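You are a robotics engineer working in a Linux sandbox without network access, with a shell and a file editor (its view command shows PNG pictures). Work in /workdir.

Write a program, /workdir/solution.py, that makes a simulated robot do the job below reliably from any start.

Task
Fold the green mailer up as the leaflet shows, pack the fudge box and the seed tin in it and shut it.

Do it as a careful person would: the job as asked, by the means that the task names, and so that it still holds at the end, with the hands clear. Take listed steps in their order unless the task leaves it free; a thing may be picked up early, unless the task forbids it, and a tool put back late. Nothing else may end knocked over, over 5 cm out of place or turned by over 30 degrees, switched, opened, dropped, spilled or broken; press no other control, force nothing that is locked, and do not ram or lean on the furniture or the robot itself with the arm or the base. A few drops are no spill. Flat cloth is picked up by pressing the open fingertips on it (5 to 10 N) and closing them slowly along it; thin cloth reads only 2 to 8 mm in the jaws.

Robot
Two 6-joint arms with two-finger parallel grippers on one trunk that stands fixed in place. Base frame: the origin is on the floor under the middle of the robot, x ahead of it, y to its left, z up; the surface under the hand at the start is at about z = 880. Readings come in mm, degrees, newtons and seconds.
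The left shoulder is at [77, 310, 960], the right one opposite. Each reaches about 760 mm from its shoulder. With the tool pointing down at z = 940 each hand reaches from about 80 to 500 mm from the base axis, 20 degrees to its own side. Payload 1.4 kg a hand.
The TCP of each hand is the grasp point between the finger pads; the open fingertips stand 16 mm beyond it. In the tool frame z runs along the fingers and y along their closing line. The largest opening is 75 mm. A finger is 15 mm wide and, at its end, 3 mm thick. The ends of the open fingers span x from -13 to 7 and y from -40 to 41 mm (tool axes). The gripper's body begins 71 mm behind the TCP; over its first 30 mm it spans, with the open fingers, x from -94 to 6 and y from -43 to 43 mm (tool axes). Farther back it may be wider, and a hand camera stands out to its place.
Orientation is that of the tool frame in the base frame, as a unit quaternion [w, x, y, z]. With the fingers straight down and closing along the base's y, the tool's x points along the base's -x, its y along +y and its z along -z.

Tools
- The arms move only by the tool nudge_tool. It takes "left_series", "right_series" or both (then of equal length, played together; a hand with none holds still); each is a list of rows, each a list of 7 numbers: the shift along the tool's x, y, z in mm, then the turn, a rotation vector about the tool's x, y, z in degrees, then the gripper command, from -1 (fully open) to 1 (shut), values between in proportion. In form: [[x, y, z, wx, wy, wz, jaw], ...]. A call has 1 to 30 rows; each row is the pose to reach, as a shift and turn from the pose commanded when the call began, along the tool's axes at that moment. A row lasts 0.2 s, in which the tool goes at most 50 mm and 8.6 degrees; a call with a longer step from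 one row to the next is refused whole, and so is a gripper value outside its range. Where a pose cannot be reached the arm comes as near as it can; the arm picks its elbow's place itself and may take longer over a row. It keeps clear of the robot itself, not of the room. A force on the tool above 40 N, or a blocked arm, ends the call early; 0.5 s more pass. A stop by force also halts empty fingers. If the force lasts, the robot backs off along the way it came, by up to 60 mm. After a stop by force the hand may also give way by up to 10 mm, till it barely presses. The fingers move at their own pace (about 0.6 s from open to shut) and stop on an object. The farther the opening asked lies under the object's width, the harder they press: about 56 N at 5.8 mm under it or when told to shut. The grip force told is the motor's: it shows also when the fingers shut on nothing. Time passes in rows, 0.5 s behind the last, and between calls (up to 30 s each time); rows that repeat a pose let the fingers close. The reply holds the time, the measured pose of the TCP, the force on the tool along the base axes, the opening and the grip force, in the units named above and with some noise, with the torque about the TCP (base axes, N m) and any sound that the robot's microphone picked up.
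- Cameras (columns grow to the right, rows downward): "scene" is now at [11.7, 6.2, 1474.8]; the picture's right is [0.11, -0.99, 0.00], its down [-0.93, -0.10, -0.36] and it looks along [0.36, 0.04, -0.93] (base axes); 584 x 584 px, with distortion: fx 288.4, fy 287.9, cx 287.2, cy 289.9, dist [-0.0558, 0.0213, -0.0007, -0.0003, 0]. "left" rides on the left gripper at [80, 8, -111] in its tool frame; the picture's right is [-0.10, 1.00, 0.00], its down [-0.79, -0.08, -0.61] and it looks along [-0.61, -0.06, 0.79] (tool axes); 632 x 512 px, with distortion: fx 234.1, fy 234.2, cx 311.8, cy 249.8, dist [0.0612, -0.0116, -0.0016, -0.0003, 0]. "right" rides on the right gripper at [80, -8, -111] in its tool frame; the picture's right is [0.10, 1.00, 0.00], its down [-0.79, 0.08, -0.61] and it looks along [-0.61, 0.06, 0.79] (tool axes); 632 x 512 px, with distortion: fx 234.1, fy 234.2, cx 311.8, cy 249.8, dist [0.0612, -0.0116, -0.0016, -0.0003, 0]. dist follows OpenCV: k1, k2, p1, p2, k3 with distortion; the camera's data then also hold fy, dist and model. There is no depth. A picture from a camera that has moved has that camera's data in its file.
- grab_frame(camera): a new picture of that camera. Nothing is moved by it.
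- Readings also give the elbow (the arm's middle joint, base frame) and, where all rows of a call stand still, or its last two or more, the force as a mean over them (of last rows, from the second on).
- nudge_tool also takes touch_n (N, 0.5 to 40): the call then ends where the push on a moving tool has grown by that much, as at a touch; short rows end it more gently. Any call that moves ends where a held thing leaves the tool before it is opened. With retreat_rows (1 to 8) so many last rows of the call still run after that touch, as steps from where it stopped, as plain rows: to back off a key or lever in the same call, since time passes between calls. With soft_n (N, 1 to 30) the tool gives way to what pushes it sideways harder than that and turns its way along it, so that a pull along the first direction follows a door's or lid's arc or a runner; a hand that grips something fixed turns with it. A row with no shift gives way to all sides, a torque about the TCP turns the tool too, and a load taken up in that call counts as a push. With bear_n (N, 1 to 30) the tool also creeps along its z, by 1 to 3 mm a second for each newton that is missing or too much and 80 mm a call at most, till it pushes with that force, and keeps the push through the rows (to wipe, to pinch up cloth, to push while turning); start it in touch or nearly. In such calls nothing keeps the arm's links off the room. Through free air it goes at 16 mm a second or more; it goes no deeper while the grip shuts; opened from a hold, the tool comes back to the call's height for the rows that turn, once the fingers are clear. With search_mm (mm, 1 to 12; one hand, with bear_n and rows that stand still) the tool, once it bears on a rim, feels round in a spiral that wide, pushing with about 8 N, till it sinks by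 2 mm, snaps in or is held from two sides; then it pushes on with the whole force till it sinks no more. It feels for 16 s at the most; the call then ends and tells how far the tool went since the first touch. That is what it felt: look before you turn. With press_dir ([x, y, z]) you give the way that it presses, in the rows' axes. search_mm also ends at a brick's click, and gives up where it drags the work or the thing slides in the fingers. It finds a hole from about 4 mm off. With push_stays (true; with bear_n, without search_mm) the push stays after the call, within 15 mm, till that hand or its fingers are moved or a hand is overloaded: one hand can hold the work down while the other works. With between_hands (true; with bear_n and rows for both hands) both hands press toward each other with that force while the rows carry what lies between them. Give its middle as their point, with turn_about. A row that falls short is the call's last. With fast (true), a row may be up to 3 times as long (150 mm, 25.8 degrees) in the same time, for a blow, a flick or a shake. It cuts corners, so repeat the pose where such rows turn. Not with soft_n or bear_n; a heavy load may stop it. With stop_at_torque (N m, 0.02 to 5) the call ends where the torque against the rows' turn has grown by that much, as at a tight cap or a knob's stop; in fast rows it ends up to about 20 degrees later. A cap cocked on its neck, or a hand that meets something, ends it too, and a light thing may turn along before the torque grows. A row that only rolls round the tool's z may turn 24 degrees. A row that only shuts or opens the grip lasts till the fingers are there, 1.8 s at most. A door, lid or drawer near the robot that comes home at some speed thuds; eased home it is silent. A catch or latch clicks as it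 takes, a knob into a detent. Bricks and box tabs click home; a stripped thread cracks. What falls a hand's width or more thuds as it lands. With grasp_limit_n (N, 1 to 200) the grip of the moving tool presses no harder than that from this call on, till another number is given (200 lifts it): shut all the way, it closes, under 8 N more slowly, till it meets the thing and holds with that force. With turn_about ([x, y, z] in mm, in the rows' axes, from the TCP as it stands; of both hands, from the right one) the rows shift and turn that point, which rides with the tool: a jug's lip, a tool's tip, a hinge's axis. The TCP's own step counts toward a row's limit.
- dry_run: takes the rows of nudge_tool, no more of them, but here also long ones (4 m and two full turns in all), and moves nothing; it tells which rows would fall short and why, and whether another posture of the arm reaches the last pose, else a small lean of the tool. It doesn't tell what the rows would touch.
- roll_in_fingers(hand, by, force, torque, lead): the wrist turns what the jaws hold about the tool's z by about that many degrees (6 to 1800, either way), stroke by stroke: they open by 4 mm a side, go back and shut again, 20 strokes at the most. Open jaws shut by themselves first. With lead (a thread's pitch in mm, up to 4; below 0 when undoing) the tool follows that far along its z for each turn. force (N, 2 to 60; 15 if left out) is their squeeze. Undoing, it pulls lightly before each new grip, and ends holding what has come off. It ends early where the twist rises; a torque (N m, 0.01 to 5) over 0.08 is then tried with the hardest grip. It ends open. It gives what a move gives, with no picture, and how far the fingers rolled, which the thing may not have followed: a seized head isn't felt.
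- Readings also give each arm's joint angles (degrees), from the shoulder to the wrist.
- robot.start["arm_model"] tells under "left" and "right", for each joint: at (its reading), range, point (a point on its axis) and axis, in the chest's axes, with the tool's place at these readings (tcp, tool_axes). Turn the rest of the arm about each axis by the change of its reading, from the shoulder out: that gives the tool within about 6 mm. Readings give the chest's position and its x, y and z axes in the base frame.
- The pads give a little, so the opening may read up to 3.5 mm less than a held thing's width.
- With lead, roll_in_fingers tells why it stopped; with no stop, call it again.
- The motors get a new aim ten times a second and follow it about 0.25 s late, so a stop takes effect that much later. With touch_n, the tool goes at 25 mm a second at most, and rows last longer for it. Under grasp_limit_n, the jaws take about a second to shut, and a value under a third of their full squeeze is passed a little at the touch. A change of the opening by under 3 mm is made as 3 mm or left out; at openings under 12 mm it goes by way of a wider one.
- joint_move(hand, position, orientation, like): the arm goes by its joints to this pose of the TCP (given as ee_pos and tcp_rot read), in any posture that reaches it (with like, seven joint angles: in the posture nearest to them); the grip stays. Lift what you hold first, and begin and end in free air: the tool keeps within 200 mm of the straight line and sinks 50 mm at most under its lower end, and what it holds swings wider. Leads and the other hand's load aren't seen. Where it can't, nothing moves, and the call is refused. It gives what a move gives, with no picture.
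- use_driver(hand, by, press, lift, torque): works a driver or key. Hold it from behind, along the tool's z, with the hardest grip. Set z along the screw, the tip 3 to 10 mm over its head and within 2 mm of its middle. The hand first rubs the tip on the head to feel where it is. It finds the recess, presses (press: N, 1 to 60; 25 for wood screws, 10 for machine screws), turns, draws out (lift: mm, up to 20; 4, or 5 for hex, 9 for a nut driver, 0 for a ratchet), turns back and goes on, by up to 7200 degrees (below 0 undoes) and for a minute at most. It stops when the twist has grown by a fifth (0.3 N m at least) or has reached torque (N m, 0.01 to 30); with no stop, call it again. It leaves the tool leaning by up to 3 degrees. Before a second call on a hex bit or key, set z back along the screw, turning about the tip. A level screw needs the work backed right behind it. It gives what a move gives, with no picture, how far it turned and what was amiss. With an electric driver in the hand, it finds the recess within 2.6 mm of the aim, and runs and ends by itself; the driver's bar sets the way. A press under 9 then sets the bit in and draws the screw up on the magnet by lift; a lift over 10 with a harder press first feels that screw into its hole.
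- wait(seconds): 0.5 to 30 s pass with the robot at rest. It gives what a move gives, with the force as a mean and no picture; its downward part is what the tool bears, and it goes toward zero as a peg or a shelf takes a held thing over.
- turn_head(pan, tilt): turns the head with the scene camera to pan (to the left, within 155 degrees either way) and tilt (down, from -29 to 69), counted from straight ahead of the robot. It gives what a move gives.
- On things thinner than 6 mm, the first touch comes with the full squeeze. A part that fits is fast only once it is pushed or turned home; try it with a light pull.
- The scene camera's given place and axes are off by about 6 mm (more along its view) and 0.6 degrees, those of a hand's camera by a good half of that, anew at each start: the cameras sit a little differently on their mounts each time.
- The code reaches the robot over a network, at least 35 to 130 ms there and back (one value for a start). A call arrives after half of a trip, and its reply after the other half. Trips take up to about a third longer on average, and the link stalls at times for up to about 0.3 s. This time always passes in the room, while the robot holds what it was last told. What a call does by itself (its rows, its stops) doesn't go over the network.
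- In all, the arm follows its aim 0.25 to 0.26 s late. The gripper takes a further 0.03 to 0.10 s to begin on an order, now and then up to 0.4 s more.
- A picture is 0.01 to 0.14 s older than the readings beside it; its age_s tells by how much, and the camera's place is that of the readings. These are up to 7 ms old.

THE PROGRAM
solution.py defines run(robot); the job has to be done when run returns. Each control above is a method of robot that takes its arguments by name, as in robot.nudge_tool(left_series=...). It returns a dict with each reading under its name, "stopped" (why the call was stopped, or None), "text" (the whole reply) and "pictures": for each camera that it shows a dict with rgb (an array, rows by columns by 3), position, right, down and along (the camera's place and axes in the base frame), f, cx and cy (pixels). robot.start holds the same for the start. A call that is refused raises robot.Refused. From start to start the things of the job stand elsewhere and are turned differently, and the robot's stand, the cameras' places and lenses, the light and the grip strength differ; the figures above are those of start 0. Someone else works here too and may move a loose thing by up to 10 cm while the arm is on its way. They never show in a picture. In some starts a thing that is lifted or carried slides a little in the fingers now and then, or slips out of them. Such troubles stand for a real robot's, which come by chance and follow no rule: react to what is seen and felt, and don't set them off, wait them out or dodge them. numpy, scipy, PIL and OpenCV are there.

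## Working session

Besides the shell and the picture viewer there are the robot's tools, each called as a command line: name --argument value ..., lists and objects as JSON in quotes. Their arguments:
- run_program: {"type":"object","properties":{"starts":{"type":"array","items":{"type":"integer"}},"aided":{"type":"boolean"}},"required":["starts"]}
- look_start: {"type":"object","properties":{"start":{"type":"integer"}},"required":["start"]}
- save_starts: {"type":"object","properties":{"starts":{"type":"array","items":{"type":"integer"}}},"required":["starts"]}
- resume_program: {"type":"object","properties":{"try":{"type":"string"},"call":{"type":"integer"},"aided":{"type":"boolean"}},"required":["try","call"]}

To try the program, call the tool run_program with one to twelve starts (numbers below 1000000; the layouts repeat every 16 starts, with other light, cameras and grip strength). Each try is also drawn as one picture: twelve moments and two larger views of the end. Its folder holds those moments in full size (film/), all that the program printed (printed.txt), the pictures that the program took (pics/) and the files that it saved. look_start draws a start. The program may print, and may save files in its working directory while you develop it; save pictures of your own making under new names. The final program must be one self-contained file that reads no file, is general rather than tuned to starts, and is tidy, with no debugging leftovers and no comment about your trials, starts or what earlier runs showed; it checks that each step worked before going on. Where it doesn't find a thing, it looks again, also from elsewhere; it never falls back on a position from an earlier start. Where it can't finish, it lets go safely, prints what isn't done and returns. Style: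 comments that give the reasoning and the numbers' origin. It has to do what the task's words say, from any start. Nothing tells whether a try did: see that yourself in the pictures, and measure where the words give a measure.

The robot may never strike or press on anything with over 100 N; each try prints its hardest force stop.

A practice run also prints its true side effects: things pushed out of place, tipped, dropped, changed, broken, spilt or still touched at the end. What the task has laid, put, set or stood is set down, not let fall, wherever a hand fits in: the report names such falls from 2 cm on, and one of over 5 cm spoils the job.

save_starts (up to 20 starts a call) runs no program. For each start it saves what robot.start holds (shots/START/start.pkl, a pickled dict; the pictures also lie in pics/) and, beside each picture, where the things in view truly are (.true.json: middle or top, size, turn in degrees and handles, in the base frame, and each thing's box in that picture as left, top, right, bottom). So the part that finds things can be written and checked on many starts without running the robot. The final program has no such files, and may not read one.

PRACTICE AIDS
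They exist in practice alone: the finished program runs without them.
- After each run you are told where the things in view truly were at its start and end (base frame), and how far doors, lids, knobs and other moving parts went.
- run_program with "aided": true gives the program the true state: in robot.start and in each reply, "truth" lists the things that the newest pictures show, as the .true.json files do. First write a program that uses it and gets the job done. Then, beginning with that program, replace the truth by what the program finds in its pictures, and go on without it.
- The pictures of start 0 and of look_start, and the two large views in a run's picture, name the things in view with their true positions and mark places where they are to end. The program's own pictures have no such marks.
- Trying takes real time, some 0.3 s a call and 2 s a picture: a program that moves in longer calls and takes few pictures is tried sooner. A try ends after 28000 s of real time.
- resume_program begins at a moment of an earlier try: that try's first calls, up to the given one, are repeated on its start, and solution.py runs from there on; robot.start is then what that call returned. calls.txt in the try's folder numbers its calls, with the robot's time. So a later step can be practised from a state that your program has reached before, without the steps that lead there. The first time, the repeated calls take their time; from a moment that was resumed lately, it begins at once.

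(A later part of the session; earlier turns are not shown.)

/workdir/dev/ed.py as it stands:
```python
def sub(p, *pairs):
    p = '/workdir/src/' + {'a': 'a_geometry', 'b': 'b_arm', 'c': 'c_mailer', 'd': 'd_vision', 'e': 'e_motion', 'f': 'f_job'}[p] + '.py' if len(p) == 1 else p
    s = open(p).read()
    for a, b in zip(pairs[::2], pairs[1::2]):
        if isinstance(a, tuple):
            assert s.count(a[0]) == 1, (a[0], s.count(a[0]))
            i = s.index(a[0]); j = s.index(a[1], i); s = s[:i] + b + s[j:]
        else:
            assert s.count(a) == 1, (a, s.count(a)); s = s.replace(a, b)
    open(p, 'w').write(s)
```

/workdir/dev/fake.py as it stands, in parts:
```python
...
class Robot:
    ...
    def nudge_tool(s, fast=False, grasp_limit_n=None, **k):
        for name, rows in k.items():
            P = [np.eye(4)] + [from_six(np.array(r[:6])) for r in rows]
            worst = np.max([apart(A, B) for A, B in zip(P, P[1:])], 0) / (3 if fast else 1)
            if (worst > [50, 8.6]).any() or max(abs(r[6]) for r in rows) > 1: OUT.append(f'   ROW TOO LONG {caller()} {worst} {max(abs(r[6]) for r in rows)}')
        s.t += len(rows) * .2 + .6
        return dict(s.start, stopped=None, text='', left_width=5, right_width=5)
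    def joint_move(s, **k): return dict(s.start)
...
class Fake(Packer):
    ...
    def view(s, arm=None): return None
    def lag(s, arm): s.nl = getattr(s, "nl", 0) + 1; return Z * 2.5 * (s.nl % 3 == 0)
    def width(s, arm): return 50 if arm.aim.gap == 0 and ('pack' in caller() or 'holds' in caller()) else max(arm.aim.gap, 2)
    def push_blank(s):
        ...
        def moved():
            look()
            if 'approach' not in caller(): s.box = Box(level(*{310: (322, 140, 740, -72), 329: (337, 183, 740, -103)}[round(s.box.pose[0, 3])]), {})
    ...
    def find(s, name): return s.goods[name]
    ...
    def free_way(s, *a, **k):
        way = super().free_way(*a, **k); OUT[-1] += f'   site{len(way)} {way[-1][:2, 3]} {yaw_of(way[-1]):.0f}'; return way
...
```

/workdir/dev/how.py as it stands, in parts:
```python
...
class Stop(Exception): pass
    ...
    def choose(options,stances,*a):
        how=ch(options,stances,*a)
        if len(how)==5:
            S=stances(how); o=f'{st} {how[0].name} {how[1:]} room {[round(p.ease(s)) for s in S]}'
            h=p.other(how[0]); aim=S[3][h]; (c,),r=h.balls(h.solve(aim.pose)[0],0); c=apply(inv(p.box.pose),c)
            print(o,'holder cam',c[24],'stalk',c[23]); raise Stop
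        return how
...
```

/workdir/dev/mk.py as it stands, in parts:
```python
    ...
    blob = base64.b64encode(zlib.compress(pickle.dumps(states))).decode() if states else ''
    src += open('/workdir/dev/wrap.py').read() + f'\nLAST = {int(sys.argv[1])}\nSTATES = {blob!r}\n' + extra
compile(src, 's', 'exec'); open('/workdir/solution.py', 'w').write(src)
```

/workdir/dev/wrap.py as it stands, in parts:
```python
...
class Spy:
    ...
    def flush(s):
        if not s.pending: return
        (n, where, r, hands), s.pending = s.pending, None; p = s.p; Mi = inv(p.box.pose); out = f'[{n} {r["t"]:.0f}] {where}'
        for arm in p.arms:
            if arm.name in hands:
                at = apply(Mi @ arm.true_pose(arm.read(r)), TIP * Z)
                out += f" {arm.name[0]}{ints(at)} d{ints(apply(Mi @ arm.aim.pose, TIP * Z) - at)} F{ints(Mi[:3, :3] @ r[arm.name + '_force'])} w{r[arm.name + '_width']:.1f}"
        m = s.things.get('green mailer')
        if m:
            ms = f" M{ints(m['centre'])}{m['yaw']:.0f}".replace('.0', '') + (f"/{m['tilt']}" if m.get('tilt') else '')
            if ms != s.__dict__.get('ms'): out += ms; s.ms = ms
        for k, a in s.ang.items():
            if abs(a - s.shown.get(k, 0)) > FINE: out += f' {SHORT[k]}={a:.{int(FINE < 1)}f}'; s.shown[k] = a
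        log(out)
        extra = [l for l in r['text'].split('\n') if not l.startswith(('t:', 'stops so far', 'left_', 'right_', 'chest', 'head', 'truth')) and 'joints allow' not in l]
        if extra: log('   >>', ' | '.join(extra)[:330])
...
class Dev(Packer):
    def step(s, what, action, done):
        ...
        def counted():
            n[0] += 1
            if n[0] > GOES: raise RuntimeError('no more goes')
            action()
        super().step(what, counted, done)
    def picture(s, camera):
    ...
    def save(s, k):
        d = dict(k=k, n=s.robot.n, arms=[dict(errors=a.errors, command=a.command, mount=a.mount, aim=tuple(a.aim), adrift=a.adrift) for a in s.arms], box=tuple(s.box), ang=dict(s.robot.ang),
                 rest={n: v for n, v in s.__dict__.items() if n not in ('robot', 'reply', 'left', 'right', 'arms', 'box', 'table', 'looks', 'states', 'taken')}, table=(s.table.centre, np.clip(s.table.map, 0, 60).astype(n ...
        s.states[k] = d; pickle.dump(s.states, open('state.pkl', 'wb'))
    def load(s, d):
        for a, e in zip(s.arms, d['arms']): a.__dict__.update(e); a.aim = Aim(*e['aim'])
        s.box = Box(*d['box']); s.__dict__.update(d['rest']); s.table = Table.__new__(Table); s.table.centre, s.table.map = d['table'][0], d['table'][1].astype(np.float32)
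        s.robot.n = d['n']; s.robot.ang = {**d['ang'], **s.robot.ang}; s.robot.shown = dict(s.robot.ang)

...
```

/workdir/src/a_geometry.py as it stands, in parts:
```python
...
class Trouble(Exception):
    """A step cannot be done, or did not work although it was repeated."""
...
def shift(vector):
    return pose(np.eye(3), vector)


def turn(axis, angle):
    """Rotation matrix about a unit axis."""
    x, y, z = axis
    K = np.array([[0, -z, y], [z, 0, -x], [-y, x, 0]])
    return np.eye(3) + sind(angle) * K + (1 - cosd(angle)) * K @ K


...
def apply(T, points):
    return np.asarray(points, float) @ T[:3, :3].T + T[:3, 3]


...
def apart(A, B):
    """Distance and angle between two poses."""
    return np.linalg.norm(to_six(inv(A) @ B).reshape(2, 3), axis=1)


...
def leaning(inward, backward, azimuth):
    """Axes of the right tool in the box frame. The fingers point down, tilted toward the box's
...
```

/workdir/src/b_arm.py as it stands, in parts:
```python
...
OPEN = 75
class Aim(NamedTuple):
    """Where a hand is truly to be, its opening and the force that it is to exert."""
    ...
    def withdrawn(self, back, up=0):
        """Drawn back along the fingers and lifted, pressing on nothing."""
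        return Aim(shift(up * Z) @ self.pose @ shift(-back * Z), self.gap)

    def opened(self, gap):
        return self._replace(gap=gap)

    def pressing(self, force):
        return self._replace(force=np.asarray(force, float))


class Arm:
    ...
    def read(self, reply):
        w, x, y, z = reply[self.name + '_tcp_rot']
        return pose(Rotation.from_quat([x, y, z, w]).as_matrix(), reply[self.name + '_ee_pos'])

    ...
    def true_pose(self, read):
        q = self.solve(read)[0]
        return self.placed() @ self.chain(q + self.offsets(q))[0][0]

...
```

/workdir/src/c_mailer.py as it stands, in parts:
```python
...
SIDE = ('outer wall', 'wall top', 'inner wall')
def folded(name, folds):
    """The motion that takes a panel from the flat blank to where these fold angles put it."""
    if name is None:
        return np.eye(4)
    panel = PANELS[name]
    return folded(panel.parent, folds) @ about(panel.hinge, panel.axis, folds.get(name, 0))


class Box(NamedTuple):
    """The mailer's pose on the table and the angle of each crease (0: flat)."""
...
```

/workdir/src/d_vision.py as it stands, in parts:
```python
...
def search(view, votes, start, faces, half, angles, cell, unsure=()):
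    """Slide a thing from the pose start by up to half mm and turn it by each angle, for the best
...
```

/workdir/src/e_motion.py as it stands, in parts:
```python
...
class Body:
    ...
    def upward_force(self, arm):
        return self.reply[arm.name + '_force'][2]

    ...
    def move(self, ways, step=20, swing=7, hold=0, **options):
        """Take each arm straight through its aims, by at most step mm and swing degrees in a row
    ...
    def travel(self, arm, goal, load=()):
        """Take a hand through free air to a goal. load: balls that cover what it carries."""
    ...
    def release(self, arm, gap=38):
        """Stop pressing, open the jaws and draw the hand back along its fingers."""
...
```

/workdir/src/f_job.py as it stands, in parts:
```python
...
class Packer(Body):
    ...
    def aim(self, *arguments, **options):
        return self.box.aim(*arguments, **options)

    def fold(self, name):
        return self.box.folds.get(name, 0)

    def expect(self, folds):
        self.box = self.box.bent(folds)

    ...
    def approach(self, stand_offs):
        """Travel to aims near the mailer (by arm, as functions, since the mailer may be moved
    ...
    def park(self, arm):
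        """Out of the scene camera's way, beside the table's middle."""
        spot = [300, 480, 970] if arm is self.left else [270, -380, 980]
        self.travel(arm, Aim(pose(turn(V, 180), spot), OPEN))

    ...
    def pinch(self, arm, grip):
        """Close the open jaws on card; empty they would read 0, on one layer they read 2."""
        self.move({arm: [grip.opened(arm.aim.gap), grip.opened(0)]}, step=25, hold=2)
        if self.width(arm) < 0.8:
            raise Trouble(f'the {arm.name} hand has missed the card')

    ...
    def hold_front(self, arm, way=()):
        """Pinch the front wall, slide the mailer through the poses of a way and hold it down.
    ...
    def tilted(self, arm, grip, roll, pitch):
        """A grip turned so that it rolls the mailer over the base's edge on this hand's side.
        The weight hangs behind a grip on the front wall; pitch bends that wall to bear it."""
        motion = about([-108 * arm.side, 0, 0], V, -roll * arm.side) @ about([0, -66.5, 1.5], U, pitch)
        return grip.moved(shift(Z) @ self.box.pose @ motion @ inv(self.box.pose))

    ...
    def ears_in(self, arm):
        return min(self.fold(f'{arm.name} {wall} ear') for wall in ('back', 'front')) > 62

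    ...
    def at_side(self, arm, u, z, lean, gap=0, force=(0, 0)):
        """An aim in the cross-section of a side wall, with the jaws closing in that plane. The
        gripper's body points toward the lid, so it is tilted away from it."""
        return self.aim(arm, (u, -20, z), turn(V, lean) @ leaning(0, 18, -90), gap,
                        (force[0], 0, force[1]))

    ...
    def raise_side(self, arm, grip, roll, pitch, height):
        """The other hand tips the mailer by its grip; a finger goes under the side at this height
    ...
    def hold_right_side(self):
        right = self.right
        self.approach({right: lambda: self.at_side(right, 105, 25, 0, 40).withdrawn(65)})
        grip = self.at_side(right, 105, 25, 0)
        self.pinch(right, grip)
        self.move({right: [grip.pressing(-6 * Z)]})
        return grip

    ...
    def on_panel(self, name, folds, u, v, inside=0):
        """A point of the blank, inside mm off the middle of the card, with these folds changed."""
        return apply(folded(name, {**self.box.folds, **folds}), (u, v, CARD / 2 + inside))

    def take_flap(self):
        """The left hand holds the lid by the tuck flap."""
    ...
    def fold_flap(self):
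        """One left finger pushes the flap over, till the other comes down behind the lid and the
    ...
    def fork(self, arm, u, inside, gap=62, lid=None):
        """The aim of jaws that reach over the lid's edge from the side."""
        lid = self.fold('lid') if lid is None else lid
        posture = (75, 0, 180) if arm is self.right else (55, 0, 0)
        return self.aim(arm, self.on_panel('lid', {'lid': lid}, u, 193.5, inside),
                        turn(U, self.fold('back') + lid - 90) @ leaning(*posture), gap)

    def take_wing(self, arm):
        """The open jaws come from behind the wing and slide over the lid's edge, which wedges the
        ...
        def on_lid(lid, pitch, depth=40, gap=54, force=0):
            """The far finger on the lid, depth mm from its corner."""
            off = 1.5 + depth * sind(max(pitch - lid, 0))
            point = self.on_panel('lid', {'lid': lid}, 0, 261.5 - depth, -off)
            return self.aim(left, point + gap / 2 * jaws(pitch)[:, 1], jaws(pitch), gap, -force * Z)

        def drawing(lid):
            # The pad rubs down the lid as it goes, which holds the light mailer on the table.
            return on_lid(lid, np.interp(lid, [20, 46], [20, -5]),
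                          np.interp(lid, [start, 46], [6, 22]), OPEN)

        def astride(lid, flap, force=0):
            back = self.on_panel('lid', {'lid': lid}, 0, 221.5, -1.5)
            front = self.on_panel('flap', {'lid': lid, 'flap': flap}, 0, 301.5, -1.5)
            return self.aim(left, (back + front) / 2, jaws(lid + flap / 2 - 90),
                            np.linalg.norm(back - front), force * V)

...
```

```bash
cd /workdir; awk '/^== /{k=$2} k==0' runs/076_start46/log.txt | grep -v travel: | cut -c1-170 | head -24; for s in 32 34 35 36 37 38 39 40 44 45; do echo "## $s"; grep -A1 feel_table runs/076_start$s/log.txt | grep -v '^--'| tail -4 | cut -c1-120; done
```

```text
CAL [0.1, 0.0, 0.2, 3.4, -0.4, -0.3, 0.8, 1.6, -0.5, 3.2, 4.3, 3.2, -0.1, 0.2, 0.4] [0.5, 0.3, -0.3, 1.6, 1.7, -2.4, -0.7, -1.6, 0.5, -2.8, -0.9, 0.6, -0.3, 0.1, 0.0] [ 0
== 0 raise the front wall from call 28 t=43
   look 33 approach moved[-0.5 -0.5 -0. ] err[-0.3  0.3 -0.5] 6s
[34 59] raise_front:1181<counted r[6 82 0] d[-6 4 5] F[-1 0 23] w0.0 M[367 2 742]-93
[35 61] feel_table:1028<raise_front l[-39 -101 13] d[1 0 0] F[-1 0 3] w74.9
[36 61] feel_table:1028<raise_front l[-39 -102 10] d[1 0 1] F[-1 0 2] w74.9
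[37 62] feel_table:1028<raise_front l[-39 -102 9] d[1 0 0] F[0 0 2] w74.9
[38 63] feel_table:1028<raise_front l[-39 -101 6] d[1 0 1] F[0 1 3] w74.9
[39 64] feel_table:1028<raise_front l[-39 -101 4] d[1 0 1] F[-1 -1 2] w74.9
[40 64] feel_table:1028<raise_front l[-39 -102 2] d[1 0 1] F[0 0 3] w74.9
[41 65] feel_table:1028<raise_front l[-39 -102 1] d[1 0 0] F[-5 -4 11] w74.6 M[367 2 741]-93
[42 66] raise_front:1184<counted l[-36 -99 2] d[-2 9 -1] F[-3 -7 8] w74.9
[43 68] raise_front:1186<counted l[-37 -96 2] d[-1 3 -2] F[-4 -8 6] w74.9 r[6 79 0] d[-6 7 6] F[2 2 24] w0.0
[44 69] raise_front:1198<counted l[-37 -97 1] d[-1 3 -2] F[-5 -8 13] w74.9
[45 73] raise_front:1200<counted l[-36 -25 120] d[-2 -37 -12] F[0 0 -2] w74.9 M[367 2 743]-93/1
!! raise the front wall: stopped in row 11 (left hand): the force on the tool passed its limit at 40 N (the readings are from after the stop); the commanded pose is now t
[46 76] raise_front:1202<counted l[-39 -99 7] d[0 0 0] F[1 2 -1] w74.9 M[367 3 743]-93/1
   >> stopped in row 11 (left hand): the force on the tool passed its limit at 40 N (the readings are from after the stop); the commanded pose is now the measured one
[47 77]  l[-39 -100 7] d[0 0 0] F[1 2 -1] w74.9 r[-19 94 31] d[19 -8 -25] F[-1 2 -2] w0.0
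[48 79] release:875 l[-82 -101 53] d[0 0 1] F[1 1 -3] w74.9
[49 81] release:875 r[21 112 77] d[14 -9 -21] F[-1 6 -3] w38.0
   look 55 step moved[-2.2 -1.8 -0.1] err[-1.5 -1.4 -0.6] TILT=0/0 BA=1/2 9s
   look 60 approach moved[0.8 1.7 0.2] err[-0.7  0.3 -0.4] 7s
[61 95] raise_front:1181<counted r[0 95 7] d[0 -9 -1] F[-1 5 6] w0.0 M[367 3 744]-93/2 BA=2
## 32
[37 58] feel_table:1028<raise_front r[38 -102 8] d[0 0 -1] F[0 0 2] w74.9
[38 58] feel_table:1028<raise_front r[38 -102 6] d[0 0 -1] F[0 0 4] w74.9
[39 59] feel_table:1028<raise_front r[38 -102 6] d[0 0 -2] F[3 -3 9] w74.9
[40 60] raise_front:1184<counted r[39 -95 5] d[-1 6 0] F[1 -4 2] w74.9
## 34
[37 59] feel_table:1028<raise_front r[39 -102 11] d[-1 -1 0] F[-1 0 2] w75.1
[38 59] feel_table:1028<raise_front r[38 -102 10] d[0 0 -1] F[2 2 3] w74.8
[39 60] feel_table:1028<raise_front r[37 -102 10] d[1 -1 -3] F[2 3 6] w74.8
[40 61] raise_front:1184<counted r[38 -94 10] d[0 3 0] F[-2 -6 2] w75.1
## 35
[59 84] feel_table:1028<raise_front r[37 -102 8] d[1 0 -1] F[-1 0 2] w75.1
[60 85] feel_table:1028<raise_front r[37 -102 6] d[1 1 -1] F[0 -1 3] w75.1
[61 85] feel_table:1028<raise_front r[37 -103 6] d[1 1 -3] F[0 -1 5] w75.1
[62 87] raise_front:1184<counted r[37 -92 6] d[1 3 0] F[0 -4 0] w75.1
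## 36
[38 56] feel_table:1028<raise_front r[40 -103 12] d[-2 0 -1] F[1 0 2] w74.9
[39 57] feel_table:1028<raise_front r[39 -103 11] d[-1 1 -2] F[0 3 5] w74.9
[40 58] feel_table:1028<raise_front r[38 -104 10] d[0 1 -4] F[1 3 9] w74.9
[41 59] raise_front:1184<counted r[40 -101 9] d[-2 11 1] F[3 -8 5] w74.9
## 37
[53 75] feel_table:1028<raise_front r[84 -101 8] d[-1 0 -1] F[0 0 2] w75.0
[54 76] feel_table:1028<raise_front r[83 -103 7] d[0 1 -2] F[3 -2 8] w75.0
[55 76] feel_table:1028<raise_front r[83 -103 6] d[0 2 -3] F[6 -1 14] w75.0
[56 78] raise_front:1184<counted r[83 -93 7] d[0 3 -1] F[1 -4 1] w75.0
## 38
[37 58] feel_table:1028<raise_front l[-39 -103 6] d[1 1 0] F[0 -1 1] w74.9
[38 59] feel_table:1028<raise_front l[-39 -103 5] d[1 2 -1] F[0 -1 4] w74.9
[39 60] feel_table:1028<raise_front l[-38 -103 4] d[0 2 -3] F[-2 -3 10] w74.9
[40 61] raise_front:1184<counted l[-38 -94 4] d[0 5 0] F[0 -5 1] w74.9
## 39
[39 60] feel_table:1028<raise_front r[84 -103 4] d[-1 2 1] F[1 -1 2] w75.0
[40 61] feel_table:1028<raise_front r[83 -103 3] d[0 1 0] F[0 0 2] w75.0
[41 62] feel_table:1028<raise_front r[83 -102 2] d[0 1 -1] F[2 -3 6] w74.9 M[334 149 741]-77
[42 63] raise_front:1184<counted r[83 -98 3] d[0 8 -1] F[3 -7 5] w75.0
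## 40
[51 68] feel_table:1028<raise_front l[-84 -103 8] d[1 1 0] F[-1 1 2] w74.8
[52 68] feel_table:1028<raise_front l[-84 -103 6] d[1 1 0] F[2 -1 2] w74.8
[53 69] feel_table:1028<raise_front l[-83 -103 5] d[0 1 -1] F[-1 -1 11] w74.8
[54 70] raise_front:1184<counted l[-83 -93 5] d[0 4 0] F[0 -4 2] w74.8
## 44
[37 57] feel_table:1028<raise_front r[85 -103 14] d[-2 1 0] F[-1 -3 1] w75.0
[38 58] feel_table:1028<raise_front r[84 -104 13] d[-1 1 -1] F[0 -4 5] w75.0
[39 59] feel_table:1028<raise_front r[83 -104 12] d[0 2 -2] F[3 -3 7] w75.0
[40 60] raise_front:1184<counted r[84 -101 11] d[-1 10 1] F[0 -5 4] w75.0
## 45
[37 55] feel_table:1028<raise_front r[86 -102 8] d[-3 0 0] F[2 -2 1] w74.9
[38 56] feel_table:1028<raise_front r[85 -101 7] d[-1 -1 -1] F[4 -2 3] w74.9
[39 57] feel_table:1028<raise_front r[85 -101 7] d[-2 0 -2] F[3 -2 6] w74.9
[40 58] raise_front:1184<counted r[85 -95 6] d[-2 5 0] F[4 -5 3] w74.9
```

```bash
cd /workdir/dev; cat how.py; cat core.py; cp -r ../src old/src_076
```

```text
import sys; A=sys.argv[1:]; sys.argv=sys.argv[:1]
exec(open('fake.py').read().split("LIMIT = 8")[0]); LIMIT=-99
class Stop(Exception): pass
for st in range(16):
    if st==9: continue
    OUT=['']; p=Fake(Robot(st)); m=things(st)['green mailer']; p.box=Box(level(*m['centre'][:2],740,m['yaw']),{})
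    ch=p.choose
    def choose(options,stances,*a):
        how=ch(options,stances,*a)
        if len(how)==5:
            S=stances(how); o=f'{st} {how[0].name} {how[1:]} room {[round(p.ease(s)) for s in S]}'
            h=p.other(how[0]); aim=S[3][h]; (c,),r=h.balls(h.solve(aim.pose)[0],0); c=apply(inv(p.box.pose),c)
            print(o,'holder cam',c[24],'stalk',c[23]); raise Stop
        return how
    p.choose=choose
    try:
        for a in p.arms: p.park(a)
        p.raise_front()
    except Stop: pass
import glob, json, pickle, time, os
from PIL import Image
for f in sorted(glob.glob('/workdir/src/[a-z]_*.py')): exec(compile(open(f).read(), f, 'exec'))
np.set_printoptions(precision=1, suppress=True, linewidth=220)
def pic(path):
    d = json.load(open(path[:-4] + '.json')); d['rgb'] = np.array(Image.open(path).convert('RGB')); return d
def start_of(st): return pickle.load(open(f'/workdir/shots/{st}/start.pkl', 'rb'))
NAMES = {'front wall': 'front', 'back wall': 'back', 'lid': 'lid', 'tuck flap': 'flap'}
for w in ('left', 'right'):
    NAMES.update({f'{w} {k}': f'{w} {k}' for k in ('front ear', 'back ear', 'outer wall', 'wall top', 'inner wall')}); NAMES[f'{w} lid wing'] = f'{w} wing'
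def overlay(view, box, path=None):
    im = cv2.resize(view.rgb.astype(np.uint8), None, fx=2, fy=2, interpolation=cv2.INTER_CUBIC)
    for F, p in zip(box.frames(), PANELS.values()):
        cv2.polylines(im, [np.round((view.project(apply(F, p.rim)) * 2 + .5) * 8).astype(np.int32)], True, (255, 255, 255), 1, cv2.LINE_AA, 3)
    for q in view.outline(box, 3)[2]: cv2.circle(im, tuple(np.round(q * 2 + .5).astype(int).tolist()), 2, (255, 0, 255), -1)
    if path: Image.fromarray(im).save(path)
    return im
```

```bash
cd /workdir/dev; cat tr.py; cat tv.py
```

```text
"""tr.py [-a] run dirs... : replay the recorded looks through the present tracker"""
exec(open('core.py').read())
import sys
from multiprocessing import Pool
SHORT = {n: 'TILT' if n == 'base' else ''.join(w[0] for w in n.split()).upper() if ' ' in n else n[:2].upper() for n in PANELS}
def looks_of(d):
    d = '/workdir/runs/' + d
    L = pickle.load(open(d + '/looks.pkl', 'rb'))
    calls = [int(l.split()[0]) for l in open(d + '/calls.txt') if 'grab_frame' in l]
    files = sorted(f for f in glob.glob(d + '/pics/*.png') if not os.path.basename(f).startswith('000'))
    m = dict(zip(calls[::-1], files[::-1]))
    for l in L:
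        l['views'] = l['views'][:3]; l['files'] = [m[tag[0]] for tag, _ in l['views']]; l['dir'] = os.path.basename(d)
        assert all(tag[1] in f for (tag, _), f in zip(l['views'], l['files'])), (l['views'][0][0], l['files'])
    return L
def views_of(l):
    vs = [View(pic(f)) for f in l['files']]
    for v, (_, p) in zip(vs, l['views']): v.pose = p.copy()
    return vs
def true_box(l): return Box(level(*l['M']['centre'][:2], l['pose'][2, 3], l['M']['yaw']), {**l['truth'], 'base': l['M'].get('tilt', 0) if l['truth'].get('back', 0) < 40 else 0})
def report(l, box):
    e = to_six(inv(true_box(l).pose) @ box.pose)[[0, 1, 5]]
    bad = {k: (box.folds.get(k, 0), l['truth'].get(k, 0)) for k in PANELS if k != 'base' and abs(box.folds.get(k, 0) - l['truth'].get(k, 0)) > 11}
    return (np.abs(e) > [4, 4, 2]).any() or bad, f'{e} ' + ' '.join(f'{SHORT[k]}={a:.0f}/{b:.0f}' for k, (a, b) in bad.items())
def one(l):
    vs = views_of(l); t = time.process_time(); box = retrack(l, vs)
    return l, box.pose, box.folds, time.process_time() - t
def retrack(l, vs):
    if 'guesses' in l: return track(vs, Box(l['pose'], {}), l['guesses'])
    g = [l['folds']]; f, s = l['folds'], l['seen']
    if f != s: g.append(s)
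    for side in ('left', 'right'):
        if f.get(side + ' inner wall') == 99: g.append({**f, side + ' outer wall': 51, side + ' wall top': 35, side + ' inner wall': 62, **({'back': 73} if side == 'right' else {})})
    if f.get('lid') == 90: g.append({**f, 'lid': 42, 'flap': 68})
    return track(vs, Box(l['pose'], {}), g)
if __name__ == '__main__':
    args = [a for a in sys.argv[1:] if a[0] != '-']
    L = [l for d in args for l in looks_of(d.split(':')[0]) if l['M'] and (':' not in d or str(l['n']) in d.split(':')[1:]) and ('-a' in sys.argv or ':' in d or l['folds'] != l['seen'])]
    with Pool(2) as p: R = p.map(one, L)
    for l, pose_, folds, t in R:
        (b0, s0), (b1, s1) = report(l, Box(*l['out'])), report(l, Box(pose_, folds))
        if b0 or b1: print(l['dir'], l['n'], l['where'][:8], '| old', s0, '| new', s1 if s1 != s0 else 'same')
    print(len(R), 'looks; mean s', np.mean([r[3] for r in R]).round(2))
"""tv.py [-t|-n] dir:n ... overlay (old estimate; -t truth; -n new)"""
import sys
src = open('tr.py').read().split("if __name__")[0]; exec(src)
rows = []
for a in [a for a in sys.argv[1:] if a[0] != '-']:
    d, n = a.split(':'); l = [l for l in looks_of(d) if l['n'] == int(n)][0]; vs = views_of(l)
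    box = true_box(l) if '-t' in sys.argv else retrack(l, vs) if '-n' in sys.argv else Box(*l['out'])
    ims = []
    for v in vs:
        im = overlay(v, box); c = np.clip(v.project(box.cloud()) * 2, 0, [im.shape[1], im.shape[0]]); lo, hi = c.min(0) - 30, c.max(0) + 30; mid = (lo + hi) / 2; h = max((hi - lo).max() / 2, 60)
        ims.append(np.array(Image.fromarray(im).crop((*(mid - h).astype(int), *(mid + h).astype(int))).resize((430, 430), Image.LANCZOS)))
    rows.append(np.hstack(ims))
Image.fromarray(np.vstack(rows)).save('/tmp/v.png')
```

```bash
cd /workdir/dev; export OMP_NUM_THREADS=1 OPENBLAS_NUM_THREADS=1; python3 tv.py 076_start40:299 076_start40:308 076_start33:322; grep -h 'look' ../runs/076_*/log.txt | grep -o ' \(LI\|FL\)=[-0-9]*/[-0-9]*' | awk -F'[=/]' '{d=$2-$3; if (d>5||d<-5) print}' | sort | uniq -c | sort -k2 | tr '\n' ';'
```

```text
      2  FL=-10/-0;      1  FL=-10/-1;      1  FL=-7/-0;      1  FL=73/66;      2  FL=76/66;      1  FL=79/65;      1  FL=82/65;      1  LI=7/-0;
```

View /tmp/v.png

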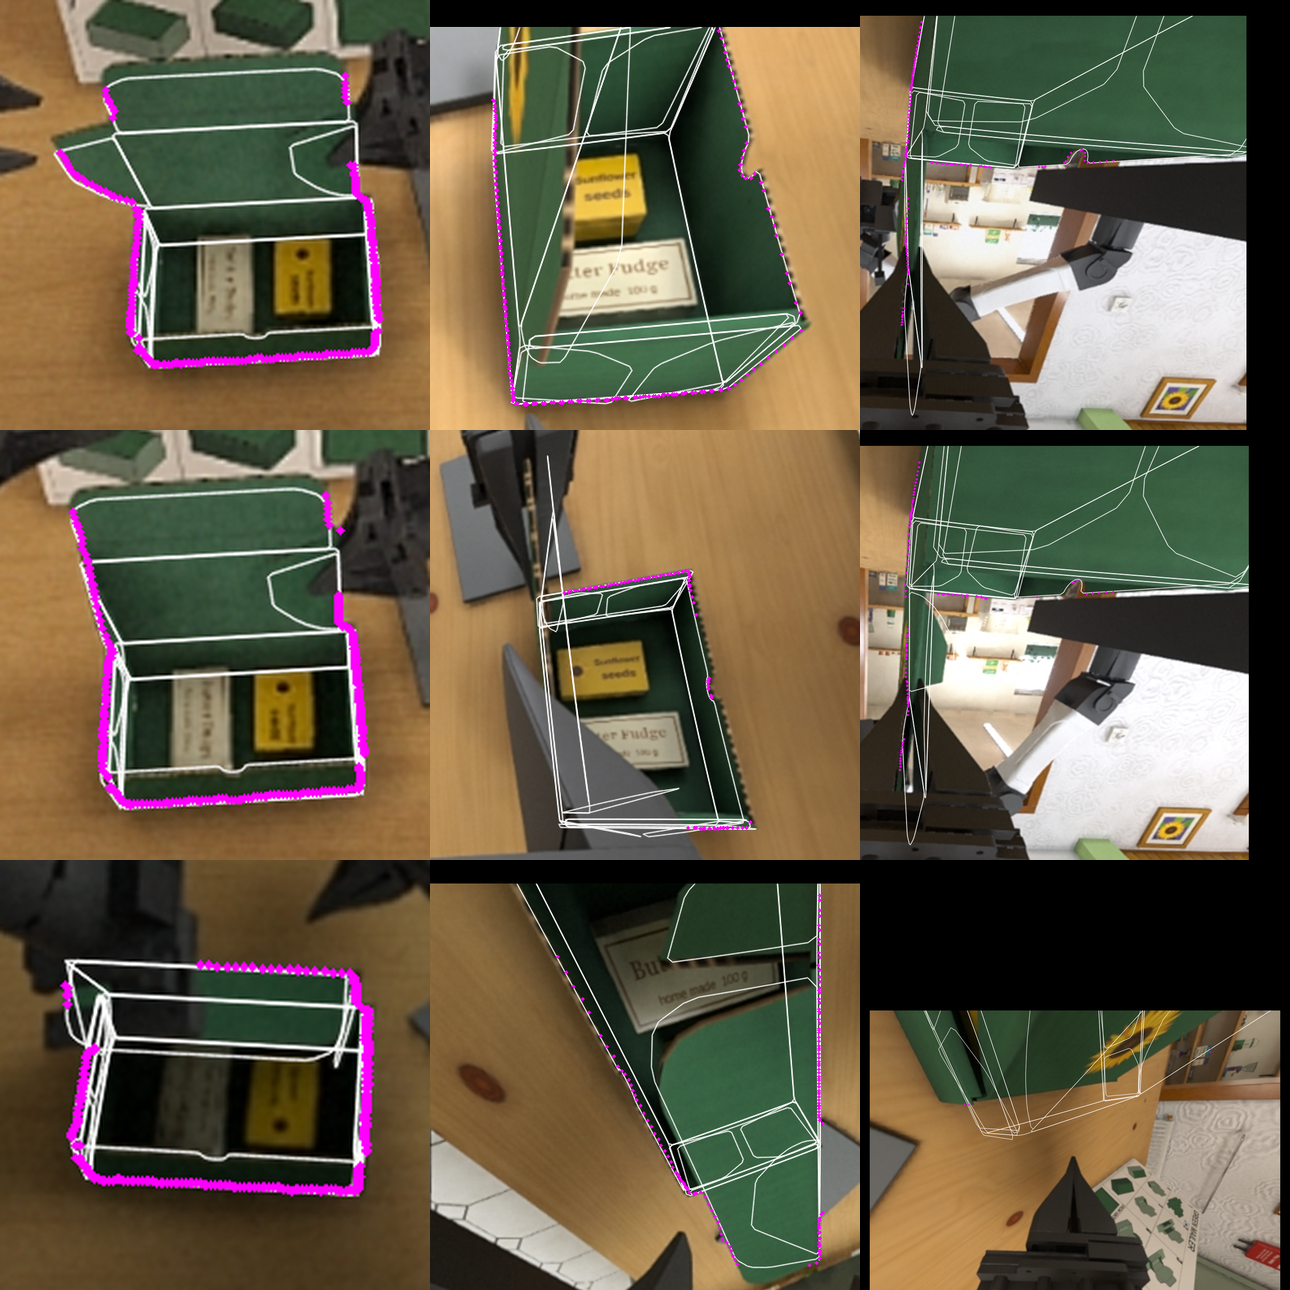

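```bash
cd /workdir/dev; cat > e_.py <<'EOF'
from ed import sub
sub('b', "(87, 8 * self.side, -121, 24)]", "(87, 8 * self.side, -121, 24), (96, 8 * self.side, -101, 16)]")
sub('e',
("            if self.reply['stopped'] or 'out of reach'", "    def move("),
'''            self.clicks += self.reply['text'].count('click')
            if self.reply['stopped'] or 'out of reach' in self.reply['text']:
                # The robot now counts rows from where the hands have got to, the idle one too.
                aims = {arm: [arm.aim] for arm in self.arms}
                for arm in self.arms if self.reply['stopped'] else rows:
                    arm.command, arm.adrift = arm.read(self.reply), True
                    arm.aim = Aim(arm.true_pose(arm.command), arm.aim.gap)
                # Jaws that slide along a panel look to the robot as if they had lost it.
                slid = re.search(r'row (\\d+) .*held thing left', self.reply['text'])
                if not slid:
                    raise Trouble(self.reply['stopped'] or 'a hand fell short of its aim')
                aims.update({arm: rows[arm][first + int(slid[1]) - 1:] for arm in rows})
                return self.move(aims, **options)

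''',
"        self.scene_error = np.eye(4)\n", "        self.scene_error = np.eye(4)\n        self.clicks = 0\n",
"        if arm.adrift:\n", "        if arm.adrift or np.linalg.norm(self.lag(arm)) > 15:\n")
sub('f',
"        self.table = None\n", "        self.table = None\n        self.clicked = set()  # the arms on whose side the tabs were heard to go home\n",
('''            if (felt[-1] - np.min(felt, axis=0) > [1.8, 6]).any():''', "        raise Trouble(f'the {arm.name} hand does not meet"),
'''            lag, force = felt[-1] - np.min(felt, axis=0)
            if lag > 1.8 or force > 6:
                return drop - max(lag, 2)
''',
("    def hold_front(", "    def tilted("),
'''    def hold_front(self, arms, way=()):
        """Pinch the front wall with the first of the arms that can, slide the mailer through the
        poses of a way and hold it down. Returns the aim of that grip."""
        def grip(box, arm, u, lean, azimuth):
            # An ear that is folded in takes up the corner.
            point = (min(u, 62) if self.ears_in(arm) else u, -68, 30)
            return box.aim(arm, apply(folded('base', box.folds), point), leaning(lean, 3, azimuth))

        boxes = [Box(at, {}) for at in way]
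        how = self.choose(product(arms, (75, 35), (28, 40, 15), (180, 0)),
                          lambda how: [{how[0]: grip(box, *how)} for box in [self.box] + boxes])
        arm = how[0]
        self.approach({arm: lambda: grip(self.box, *how).withdrawn(66).opened(40)})
        self.pinch(arm, grip(self.box, *how))
        self.expect({'base': 0})
        if way:
            self.box = Box(way[-1], self.box.folds)
            self.move({arm: [grip(box, *how).moved(shift(2 * Z)) for box in boxes]},
                      step=16, swing=5)
        self.move({arm: [grip(self.box, *how).pressing(-6 * Z)]})
        return grip(self.box, *how)

    def slide(self, x, y, near_enough=(35, 10)):
        """Bring the mailer to a workplace, unless it lies near enough (mm, degrees) already."""
        way = self.free_way(x, y)
        if (apart(self.box.pose, way[-1]) > near_enough).any():
            self.hold_front(self.arms[::-1], way)
            self.release(min(self.arms, key=self.width))
            self.expect({'base': self.seen.get('base', 0)})

    def centre_tray(self):
        """Packing and shutting need the mailer midway between the arms. With the lid in the way
        of a grip, it is slid there between the open fingers of both hands."""
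        def at_wall(box, arm, posture, off=0, force=0):
            # The fingers stand on their lower corners, 5 mm from the middle of their tips.
            return box.aim(arm, (113 + off, 0, 42), leaning(*posture), OPEN, -force * U)

        way = self.free_way(385, 55)
        if (apart(self.box.pose, way[-1]) < [25, 8]).all():
            return
        boxes = [Box(at, self.box.folds) for at in way]
        how = {arm: self.choose(product((35, 25, 50), (0, -20), (180, 0)), lambda posture: [
            {arm: at_wall(box, arm, posture)} for box in [self.box] + boxes]) for arm in self.arms}
        self.approach({arm: lambda arm=arm: at_wall(self.box, arm, how[arm], 25).withdrawn(25)
                       for arm in self.arms})
        self.move({arm: [at_wall(self.box, arm, how[arm], *push) for push in ((12, 0), (0, 6))]
                   for arm in self.arms}, step=10)
        self.box = boxes[-1]
        for box in boxes:
            self.move({arm: [at_wall(box, arm, how[arm], 0, 6)] for arm in self.arms},
                      step=12, swing=4, hold=1)
        self.move({arm: [at_wall(self.box, arm, how[arm], off) for off in (0, 25)]
                   for arm in self.arms}, step=12)

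''',
"        self.slide(360, 130)\n", "        self.slide(360, 130, (15, 5))\n",
"        self.hold_front(self.right, self.free_way(390, 130))\n", "        self.slide(360, 130)\n        self.hold_front([self.right], self.free_way(390, 130))\n",
"        self.hold_front(self.left)\n", "        self.slide(390, 130)\n        self.hold_front([self.left])\n",
"        self.raise_side(right, self.hold_front(left), 11.5, 10, 30)\n", "        self.slide(390, 130)\n        self.raise_side(right, self.hold_front([left]), 11.5, 10, 30)\n",
"        grip = self.hold_right_side()\n", "        self.slide(390, 130)\n        grip = self.hold_right_side()\n",
("        for u in (102, 103, 104):", "    def lock_right_side"),
'''        clicks = self.clicks
        for go in range(4):
            self.move({arm: [self.at_side(arm, 99 + go, 10, -2, 30)]}, step=16, hold=1)
            self.move({arm: [self.at_side(arm, 102 + go, 10, 0)]}, hold=3)
            # Outer wall, ear and inner wall lie within 9.5 mm once the tabs are over their slots.
            if self.width(arm) < 12:
                # A light grip slides down the outer wall and takes the inner one along. The jaws
                # do not always ease off unless they open a little first.
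                grip = self.at_side(arm, 105, 11, 0)
                rows = [grip.opened(13)] * 3 + [grip] * 6 if go else [grip] * 2
                self.move({arm: rows + [self.at_side(arm, 105, 9, 0, force=(0, -11))]},
                          step=6, hold=1, grasp_limit_n=7)
                self.move({arm: [self.at_side(arm, 105, 8, 0, 30), self.at_side(arm, 105, 25, 0, 30)]},
                          step=10, hold=1, grasp_limit_n=200)
            if self.clicks > clicks:
                self.clicked.add(arm)
                return
        raise Trouble('the tabs do not click')

    def side_locked(self, arm):
        """Locked, the three creases add up to 270 degrees; else they spring back to about 150."""
        angles = [self.fold(f'{arm.name} {name}') for name in SIDE]
        return arm in self.clicked and angles[0] > 80 and sum(angles) > 220

''',
("        # Packing and shutting need the mailer midway between the arms.\n        self.watch", "    # -------------------------------------------------------------------------------------- goods"),
"        self.release(self.right)\n\n",
"        self.park(self.right)\n        good = self.find(name)\n", "        self.centre_tray()\n        self.park(self.right)\n        good = self.find(name)\n",
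("    def fold_flap(self):", "    def fork("),
'''    def fold_flap(self):
        """One left finger pushes the flap over, till the other comes down behind the lid and the
        jaws can squeeze the two together. The right hand, which holds the lid, bears the push.
        So as to twist that grip little, the finger pushes high up and near the middle."""
        left, right, held = self.left, self.right, self.right.aim

        def jaws(angle, gap=58, force=0, radius=48):
            tilt = turn(U, self.fold('back') + self.fold('lid') - 90)
            axes = tilt @ leaning(55, 10, 0)
            # The finger's lower corner, which does the pushing, is 6 mm under its middle.
            finger = self.on_panel('flap', {'flap': angle}, 18, 261.5 + radius, -3) + 6 * Z
            return self.aim(left, finger + gap / 2 * axes[:, 1], axes, gap,
                            -force * (turn(U, angle) @ tilt)[:, 1])

        self.travel(left, jaws(-28, radius=100))
        self.expect({'flap': 65})
        self.move({left: [jaws(-28)]})
        # The flap goes no further than 115 degrees.
        for angle, gap in ((8, 58), (32, 58), (55, 58), (90, 58), (108, 54), (120, 45)):
            push = jaws(angle, gap, 5)
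            self.move({left: [push], right: [held.pressing(-push.force * [1, 1, 0] * (angle < 90))]})
            if self.lag(left)[2] > 15:
                raise Trouble('the flap does not give way')
        self.move({left: [left.aim]}, hold=5)
        self.move({left: [jaws(105, 62), jaws(80, 62), jaws(55, 62), jaws(40, 62, radius=85)]})

''',
'''        self.take_flap()
        self.take_wing(right)
        self.release(left)
        self.take_wing(left)
''', '''        self.centre_tray()
        self.take_flap()
        self.take_wing(right)
        self.release(left)
        # Seen edge-on and against the leaflet, the held lid is misjudged by up to 7 degrees.
        upright = {name: self.fold(name) for name in ('back', 'lid')}
        self.take_wing(left)
        self.expect(upright)
''',
("        def drawing(lid):", "        def astride("),
'''        def drawing(lid):
            # The pad rubs down the lid as it goes, which holds the light mailer on the table. But
            # the flap's edge would jam on the near finger unless that has risen past it by then.
            return on_lid(lid, np.interp(lid, [16, 36], [20, -5]),
                          np.interp(lid, [8, 40, 50], [5, 10, 18]), OPEN)

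        def check_way():
            # When all goes well, the hand stays within 7 mm of its aim.
            if np.linalg.norm(self.lag(left)) > 12:
                raise Trouble('the lid has jammed')

''',
"        start = min(self.fold('lid'), 45) - 7\n", "        self.centre_tray()\n        start = min(self.fold('lid'), 45) - 7\n",
'''np.linspace(start, 46, 6)[1:]]}, step=8, hold=1)
        self.move({left: [astride(56, 66)]}, step=12)
''', '''np.linspace(start, 50, 7)[1:]]}, step=8, hold=1)
        check_way()
        self.move({left: [astride(56, 66)]}, step=12)
''',
'''([(73, 108)], 3):
''', '''([(73, 108)], 3):
            check_way()
''')
EOF
python3 e_.py; cat > e_.py <<'EOF'
from ed import sub
sub('/workdir/dev/wrap.py', "w{r[arm.name + '_width']:.1f}\"", "w{r[arm.name + '_width']:.1f}\" + (f\"/{r[arm.name + '_finger_force']:.0f}\" if r[arm.name + '_finger_force'] > 2 else '')",
"rest={n: v for n, v in s.__dict__.items() if n not in ('robot',", "clicked=[a.name for a in s.clicked], rest={n: v for n, v in s.__dict__.items() if n not in ('clicked', 'robot',",
"        s.robot.n = d['n'];", "        s.clicked = {a for a in s.arms if a.name in d.get('clicked', ['right'] * (d['k'] > 5) + ['left'] * (d['k'] > 6))}\n        s.robot.n = d['n'];")
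sub('/workdir/dev/fake.py', "stopped=None, text='', left", "stopped=None, text='click' if grasp_limit_n == 7 else '', left",
"    def lag(s, arm): s.nl = getattr(s, \"nl\", 0) + 1; return Z * 2.5 * (s.nl % 3 == 0)", "    def lag(s, arm): s.nl = getattr(s, \"nl\", 0) + 1; return Z * 2.5 * (s.nl % 3 == 0)\n    def upward_force(s, arm): return 0",
"            action()\n", "            try: action()\n            except Trouble as e:\n                if 'slid out' not in str(e): raise\n                OUT.append('   slid out'); action()\n")
EOF
python3 e_.py; export OMP_NUM_THREADS=1 OPENBLAS_NUM_THREADS=1; time python3 fake.py 0 1 2 3 4 5 6 7 8 10 11 12 13 14 15 2>&1 | cut -c1-220
```

```text
#### 0   site1 [360. 130.] -90   site1 [360. 130.] -90   site1 [360. 130.] -90   site1 [390. 130.] -90   site1 [390. 130.] -90   site1 [390. 130.] -90   site1 [390. 130.] -90   site1 [385.  55.] -90  t=370 cpu=24
   travel:176<pack:651 {'arms': -1}
   set_down:621<pack:654 {'arms': -10}
   set_down:622<pack:654 {'arms': -2}
   set_down:623<pack:654 {'arms': -16}   site1 [385.  55.] -90   site1 [385.  55.] -90   site1 [385.  55.] -90
#### 1   site1 [360. 130.] -90   site1 [360. 130.] -90   site1 [360. 130.] -90   site1 [390. 150.] -90   site1 [390. 150.] -90   site1 [390. 150.] -90   site1 [390. 130.] -90   site1 [385.  55.] -90  t=370 cpu=24
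   travel:176<pack:651 {'arms': -1}
   set_down:621<pack:654 {'arms': -10}
   set_down:622<pack:654 {'arms': -2}
   set_down:623<pack:654 {'arms': -16}   site1 [385.  55.] -90   site1 [385.  55.] -90   site1 [385.  55.] -90
#### 2   site1 [360. 130.] -90   site1 [360. 130.] -90   site1 [360. 130.] -90   site1 [390. 130.] -90   site1 [390. 130.] -90   site1 [390. 130.] -90   site1 [390. 130.] -90   site1 [385.  55.] -90  t=373 cpu=24
   travel:176<pack:651 {'arms': -1}
   set_down:621<pack:654 {'arms': -10}
   set_down:622<pack:654 {'arms': -2}
   set_down:623<pack:654 {'arms': -16}   site1 [385.  55.] -90   site1 [385.  55.] -90   site1 [385.  55.] -90
#### 3  t=393 cpu=25
   slid out   site1 [320. 210.] -85   site1 [360. 130.] -90   site1 [360. 130.] -90   site1 [390. 130.] -90   site1 [390. 130.] -90   site1 [390. 130.] -90   site1 [390. 130.] -90   site1 [385.  55.] -90
   travel:176<pack:651 {'arms': -1}
   set_down:621<pack:654 {'arms': -10}
   set_down:622<pack:654 {'arms': -2}
   set_down:623<pack:654 {'arms': -16}   site1 [385.  55.] -90   site1 [385.  55.] -90   site1 [385.  55.] -90
#### 4   site1 [360. 130.] -90   site1 [360. 130.] -90   site1 [360. 130.] -90   site1 [390. 130.] -90   site1 [390. 130.] -90   site1 [390. 130.] -90   site1 [390. 130.] -90   site1 [385.  55.] -90  t=369 cpu=24
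   travel:176<pack:651 {'arms': -1}
   set_down:621<pack:654 {'arms': -10}
   set_down:622<pack:654 {'arms': -2}
   set_down:623<pack:654 {'arms': -16}   site1 [385.  55.] -90   site1 [385.  55.] -90   site1 [385.  55.] -90
#### 5  t=390 cpu=24
   slid out   site1 [360. 130.] -90   site1 [360. 130.] -90   site1 [360. 130.] -90   site1 [390. 130.] -90   site1 [390. 130.] -90   site1 [390. 130.] -90   site1 [390. 130.] -90   site1 [385.  55.] -90
   travel:176<pack:651 {'arms': -1}
   set_down:621<pack:654 {'arms': -10}
   set_down:622<pack:654 {'arms': -2}
   set_down:623<pack:654 {'arms': -16}   site1 [385.  55.] -90   site1 [385.  55.] -90   site1 [385.  55.] -90
#### 6  t=369 cpu=24
   raise_front:332 {'rtable': 1}
   raise_front:337 {'rtable': 1}
   raise_front:357 {'rtable': -1}
   raise_front:362 {'arms': 1}   site1 [360. 130.] -90   site1 [360. 130.] -90   site1 [360. 130.] -90   site1 [390. 130.] -90   site1 [390. 130.] -90   site1 [390. 130.] -90   site1 [390. 130.] -90   site1 [385.  55.] -
   travel:176<pack:651 {'arms': -1}
   set_down:621<pack:654 {'arms': -10}
   set_down:622<pack:654 {'arms': -2}
   set_down:623<pack:654 {'arms': -16}   site1 [385.  55.] -90   site1 [385.  55.] -90   site1 [385.  55.] -90
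#### 7   site1 [360. 190.] -90   site1 [370. 180.] -90  t=87 cpu=4
   FAILED Trouble('the left hand cannot reach') ['<lambda>:828', 'raise_back:402', 'move:141', 'command_for:129']
#### 8  t=399 cpu=26
   raise_front:357 {'rtable': 1}   site1 [330. 110.] -90   site2 [360. 160.] -90   site1 [360. 160.] -90   site1 [390. 170.] -90   site1 [390. 170.] -90   site1 [390. 170.] -90   site1 [390. 130.] -90   site1 [385.  55.]
   travel:176<pack:651 {'arms': -1}
   set_down:621<pack:654 {'arms': -10}
   set_down:622<pack:654 {'arms': -2}
   set_down:623<pack:654 {'arms': -16}   site1 [385.  55.] -90   site1 [385.  55.] -90   site1 [385.  55.] -90
#### 10   site1 [360. 150.] -90   site1 [360. 150.] -90   site1 [360. 150.] -90   site1 [390. 150.] -90   site1 [390. 150.] -90   site1 [390. 150.] -90   site1 [390. 130.] -90   site1 [385.  55.] -90  t=370 cpu=26
   travel:176<pack:651 {'arms': -1}
   set_down:621<pack:654 {'arms': -10}
   set_down:622<pack:654 {'arms': -2}
   set_down:623<pack:654 {'arms': -16}   site1 [385.  55.] -90   site1 [385.  55.] -90   site1 [385.  55.] -90
#### 11   site1 [360. 130.] -90   site1 [360. 130.] -90   site1 [360. 130.] -90   site1 [390. 130.] -90   site1 [390. 130.] -90   site1 [390. 130.] -90   site1 [390. 130.] -90   site1 [385.  55.] -90  t=369 cpu=24
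   travel:176<pack:651 {'arms': -1}
   set_down:621<pack:654 {'arms': -10}
   set_down:622<pack:654 {'arms': -2}
   set_down:623<pack:654 {'arms': -16}   site1 [385.  55.] -90   site1 [385.  55.] -90   site1 [385.  55.] -90
#### 12   site1 [360. 130.] -90   site1 [360. 130.] -90   site1 [360. 130.] -90   site1 [390. 130.] -90   site1 [390. 130.] -90   site1 [390. 130.] -90   site1 [390. 130.] -90   site1 [385.  55.] -90  t=372 cpu=23
   travel:176<pack:651 {'arms': -1}
   set_down:621<pack:654 {'arms': -10}
   set_down:622<pack:654 {'arms': -2}
   set_down:623<pack:654 {'arms': -16}   site1 [385.  55.] -90   site1 [385.  55.] -90   site1 [385.  55.] -90
#### 13  t=4 cpu=2
   FAILED Trouble('it is out of reach') ['raise_front:323', 'choose:105']
#### 14   site1 [360. 130.] -90   site1 [360. 130.] -90   site1 [360. 130.] -90   site1 [390. 130.] -90   site1 [390. 130.] -90   site1 [390. 130.] -90   site1 [390. 130.] -90   site1 [385.  55.] -90  t=371 cpu=24
   travel:176<pack:651 {'arms': -1}
   set_down:621<pack:654 {'arms': -10}
   set_down:622<pack:654 {'arms': -2}
   set_down:623<pack:654 {'arms': -16}   site1 [385.  55.] -90   site1 [385.  55.] -90   site1 [385.  55.] -90
#### 15   site1 [360. 130.] -90   site1 [360. 130.] -90   site1 [360. 130.] -90   site1 [390. 130.] -90   site1 [390. 130.] -90   site1 [390. 130.] -90   site1 [390. 130.] -90   site1 [385.  55.] -90  t=370 cpu=23
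   travel:176<pack:651 {'arms': -1}
   set_down:621<pack:654 {'arms': -10}
   set_down:622<pack:654 {'arms': -2}
   set_down:623<pack:654 {'arms': -16}   site1 [385.  55.] -90   site1 [385.  55.] -90   site1 [385.  55.] -90
real	2m49.855s
user	5m15.662s
sys	0m0.560s
```

```bash
cd /workdir/dev; export OMP_NUM_THREADS=1 OPENBLAS_NUM_THREADS=1; sed -i 's/ch(options,stances,\*a)/ch(options,stances,*(a or (-50,)))/; s/print(o,.holder cam.*; raise Stop/print(o); raise Stop/' how.py; python3 how.py; python3 fake.py -v 7 | cut -c1-200; ls ../runs/076_start39/pics | head -20
```

```text
0 right (40, (28, 180), 6, (40, 20)) room [14, 16, 16, 9, 12]
1 right (85, (28, 180), 6, (40, 20)) room [14, 13, 13, 4, 8]
2 right (40, (14, 0), 14, (40, 0)) room [17, 15, 15, 11, 11]
3 right (40, (28, 180), 6, (40, 20)) room [18, 17, 17, 13, 16]
4 right (85, (14, 0), 14, (40, 0)) room [2, 6, 6, 2, 4]
5 right (85, (40, 180), 6, (40, 20)) room [17, 17, 17, 10, 14]
6 left (40, (14, 0), 6, (40, -10)) room [2, 4, 4, -1, 1]
7 right (85, (40, 180), 6, (40, 20)) room [17, 16, 16, 9, 13]
8 left (40, (14, 0), 6, (40, -10)) room [5, 5, 5, 1, 3]
10 left (40, (28, 180), 6, (40, 0)) room [3, 6, 6, 2, 4]
11 left (40, (14, 0), 6, (40, 0)) room [7, 6, 6, 2, 4]
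12 right (40, (14, 0), 6, (40, 0)) room [4, 9, 9, 6, 8]
13 right (85, (45, 180), 6, (40, 0)) room [-6, 9, 9, -5, 5]
14 left (40, (28, 180), 6, (40, 20)) room [11, 10, 10, 4, 7]
15 right (85, (28, 180), 6, (40, 20)) room [13, 14, 14, 7, 11]
#### 7  t=87 cpu=5
  raise the front wall t=53   site1 [360. 190.] -90
  lift the lid t=81   site1 [370. 180.] -90
   FAILED Trouble('the left hand cannot reach') ['<lambda>:828', 'raise_back:402', 'move:141', 'command_for:129']
000_left.json
000_left.png
000_right.json
000_right.png
000_scene.json
000_scene.png
006_scene.json
006_scene.png
008_left.json
008_left.png
011_left.json
011_left.png
013_left.json
013_left.png
016_left.json
016_left.png
018_left.json
018_left.png
022_right.json
022_right.png
```

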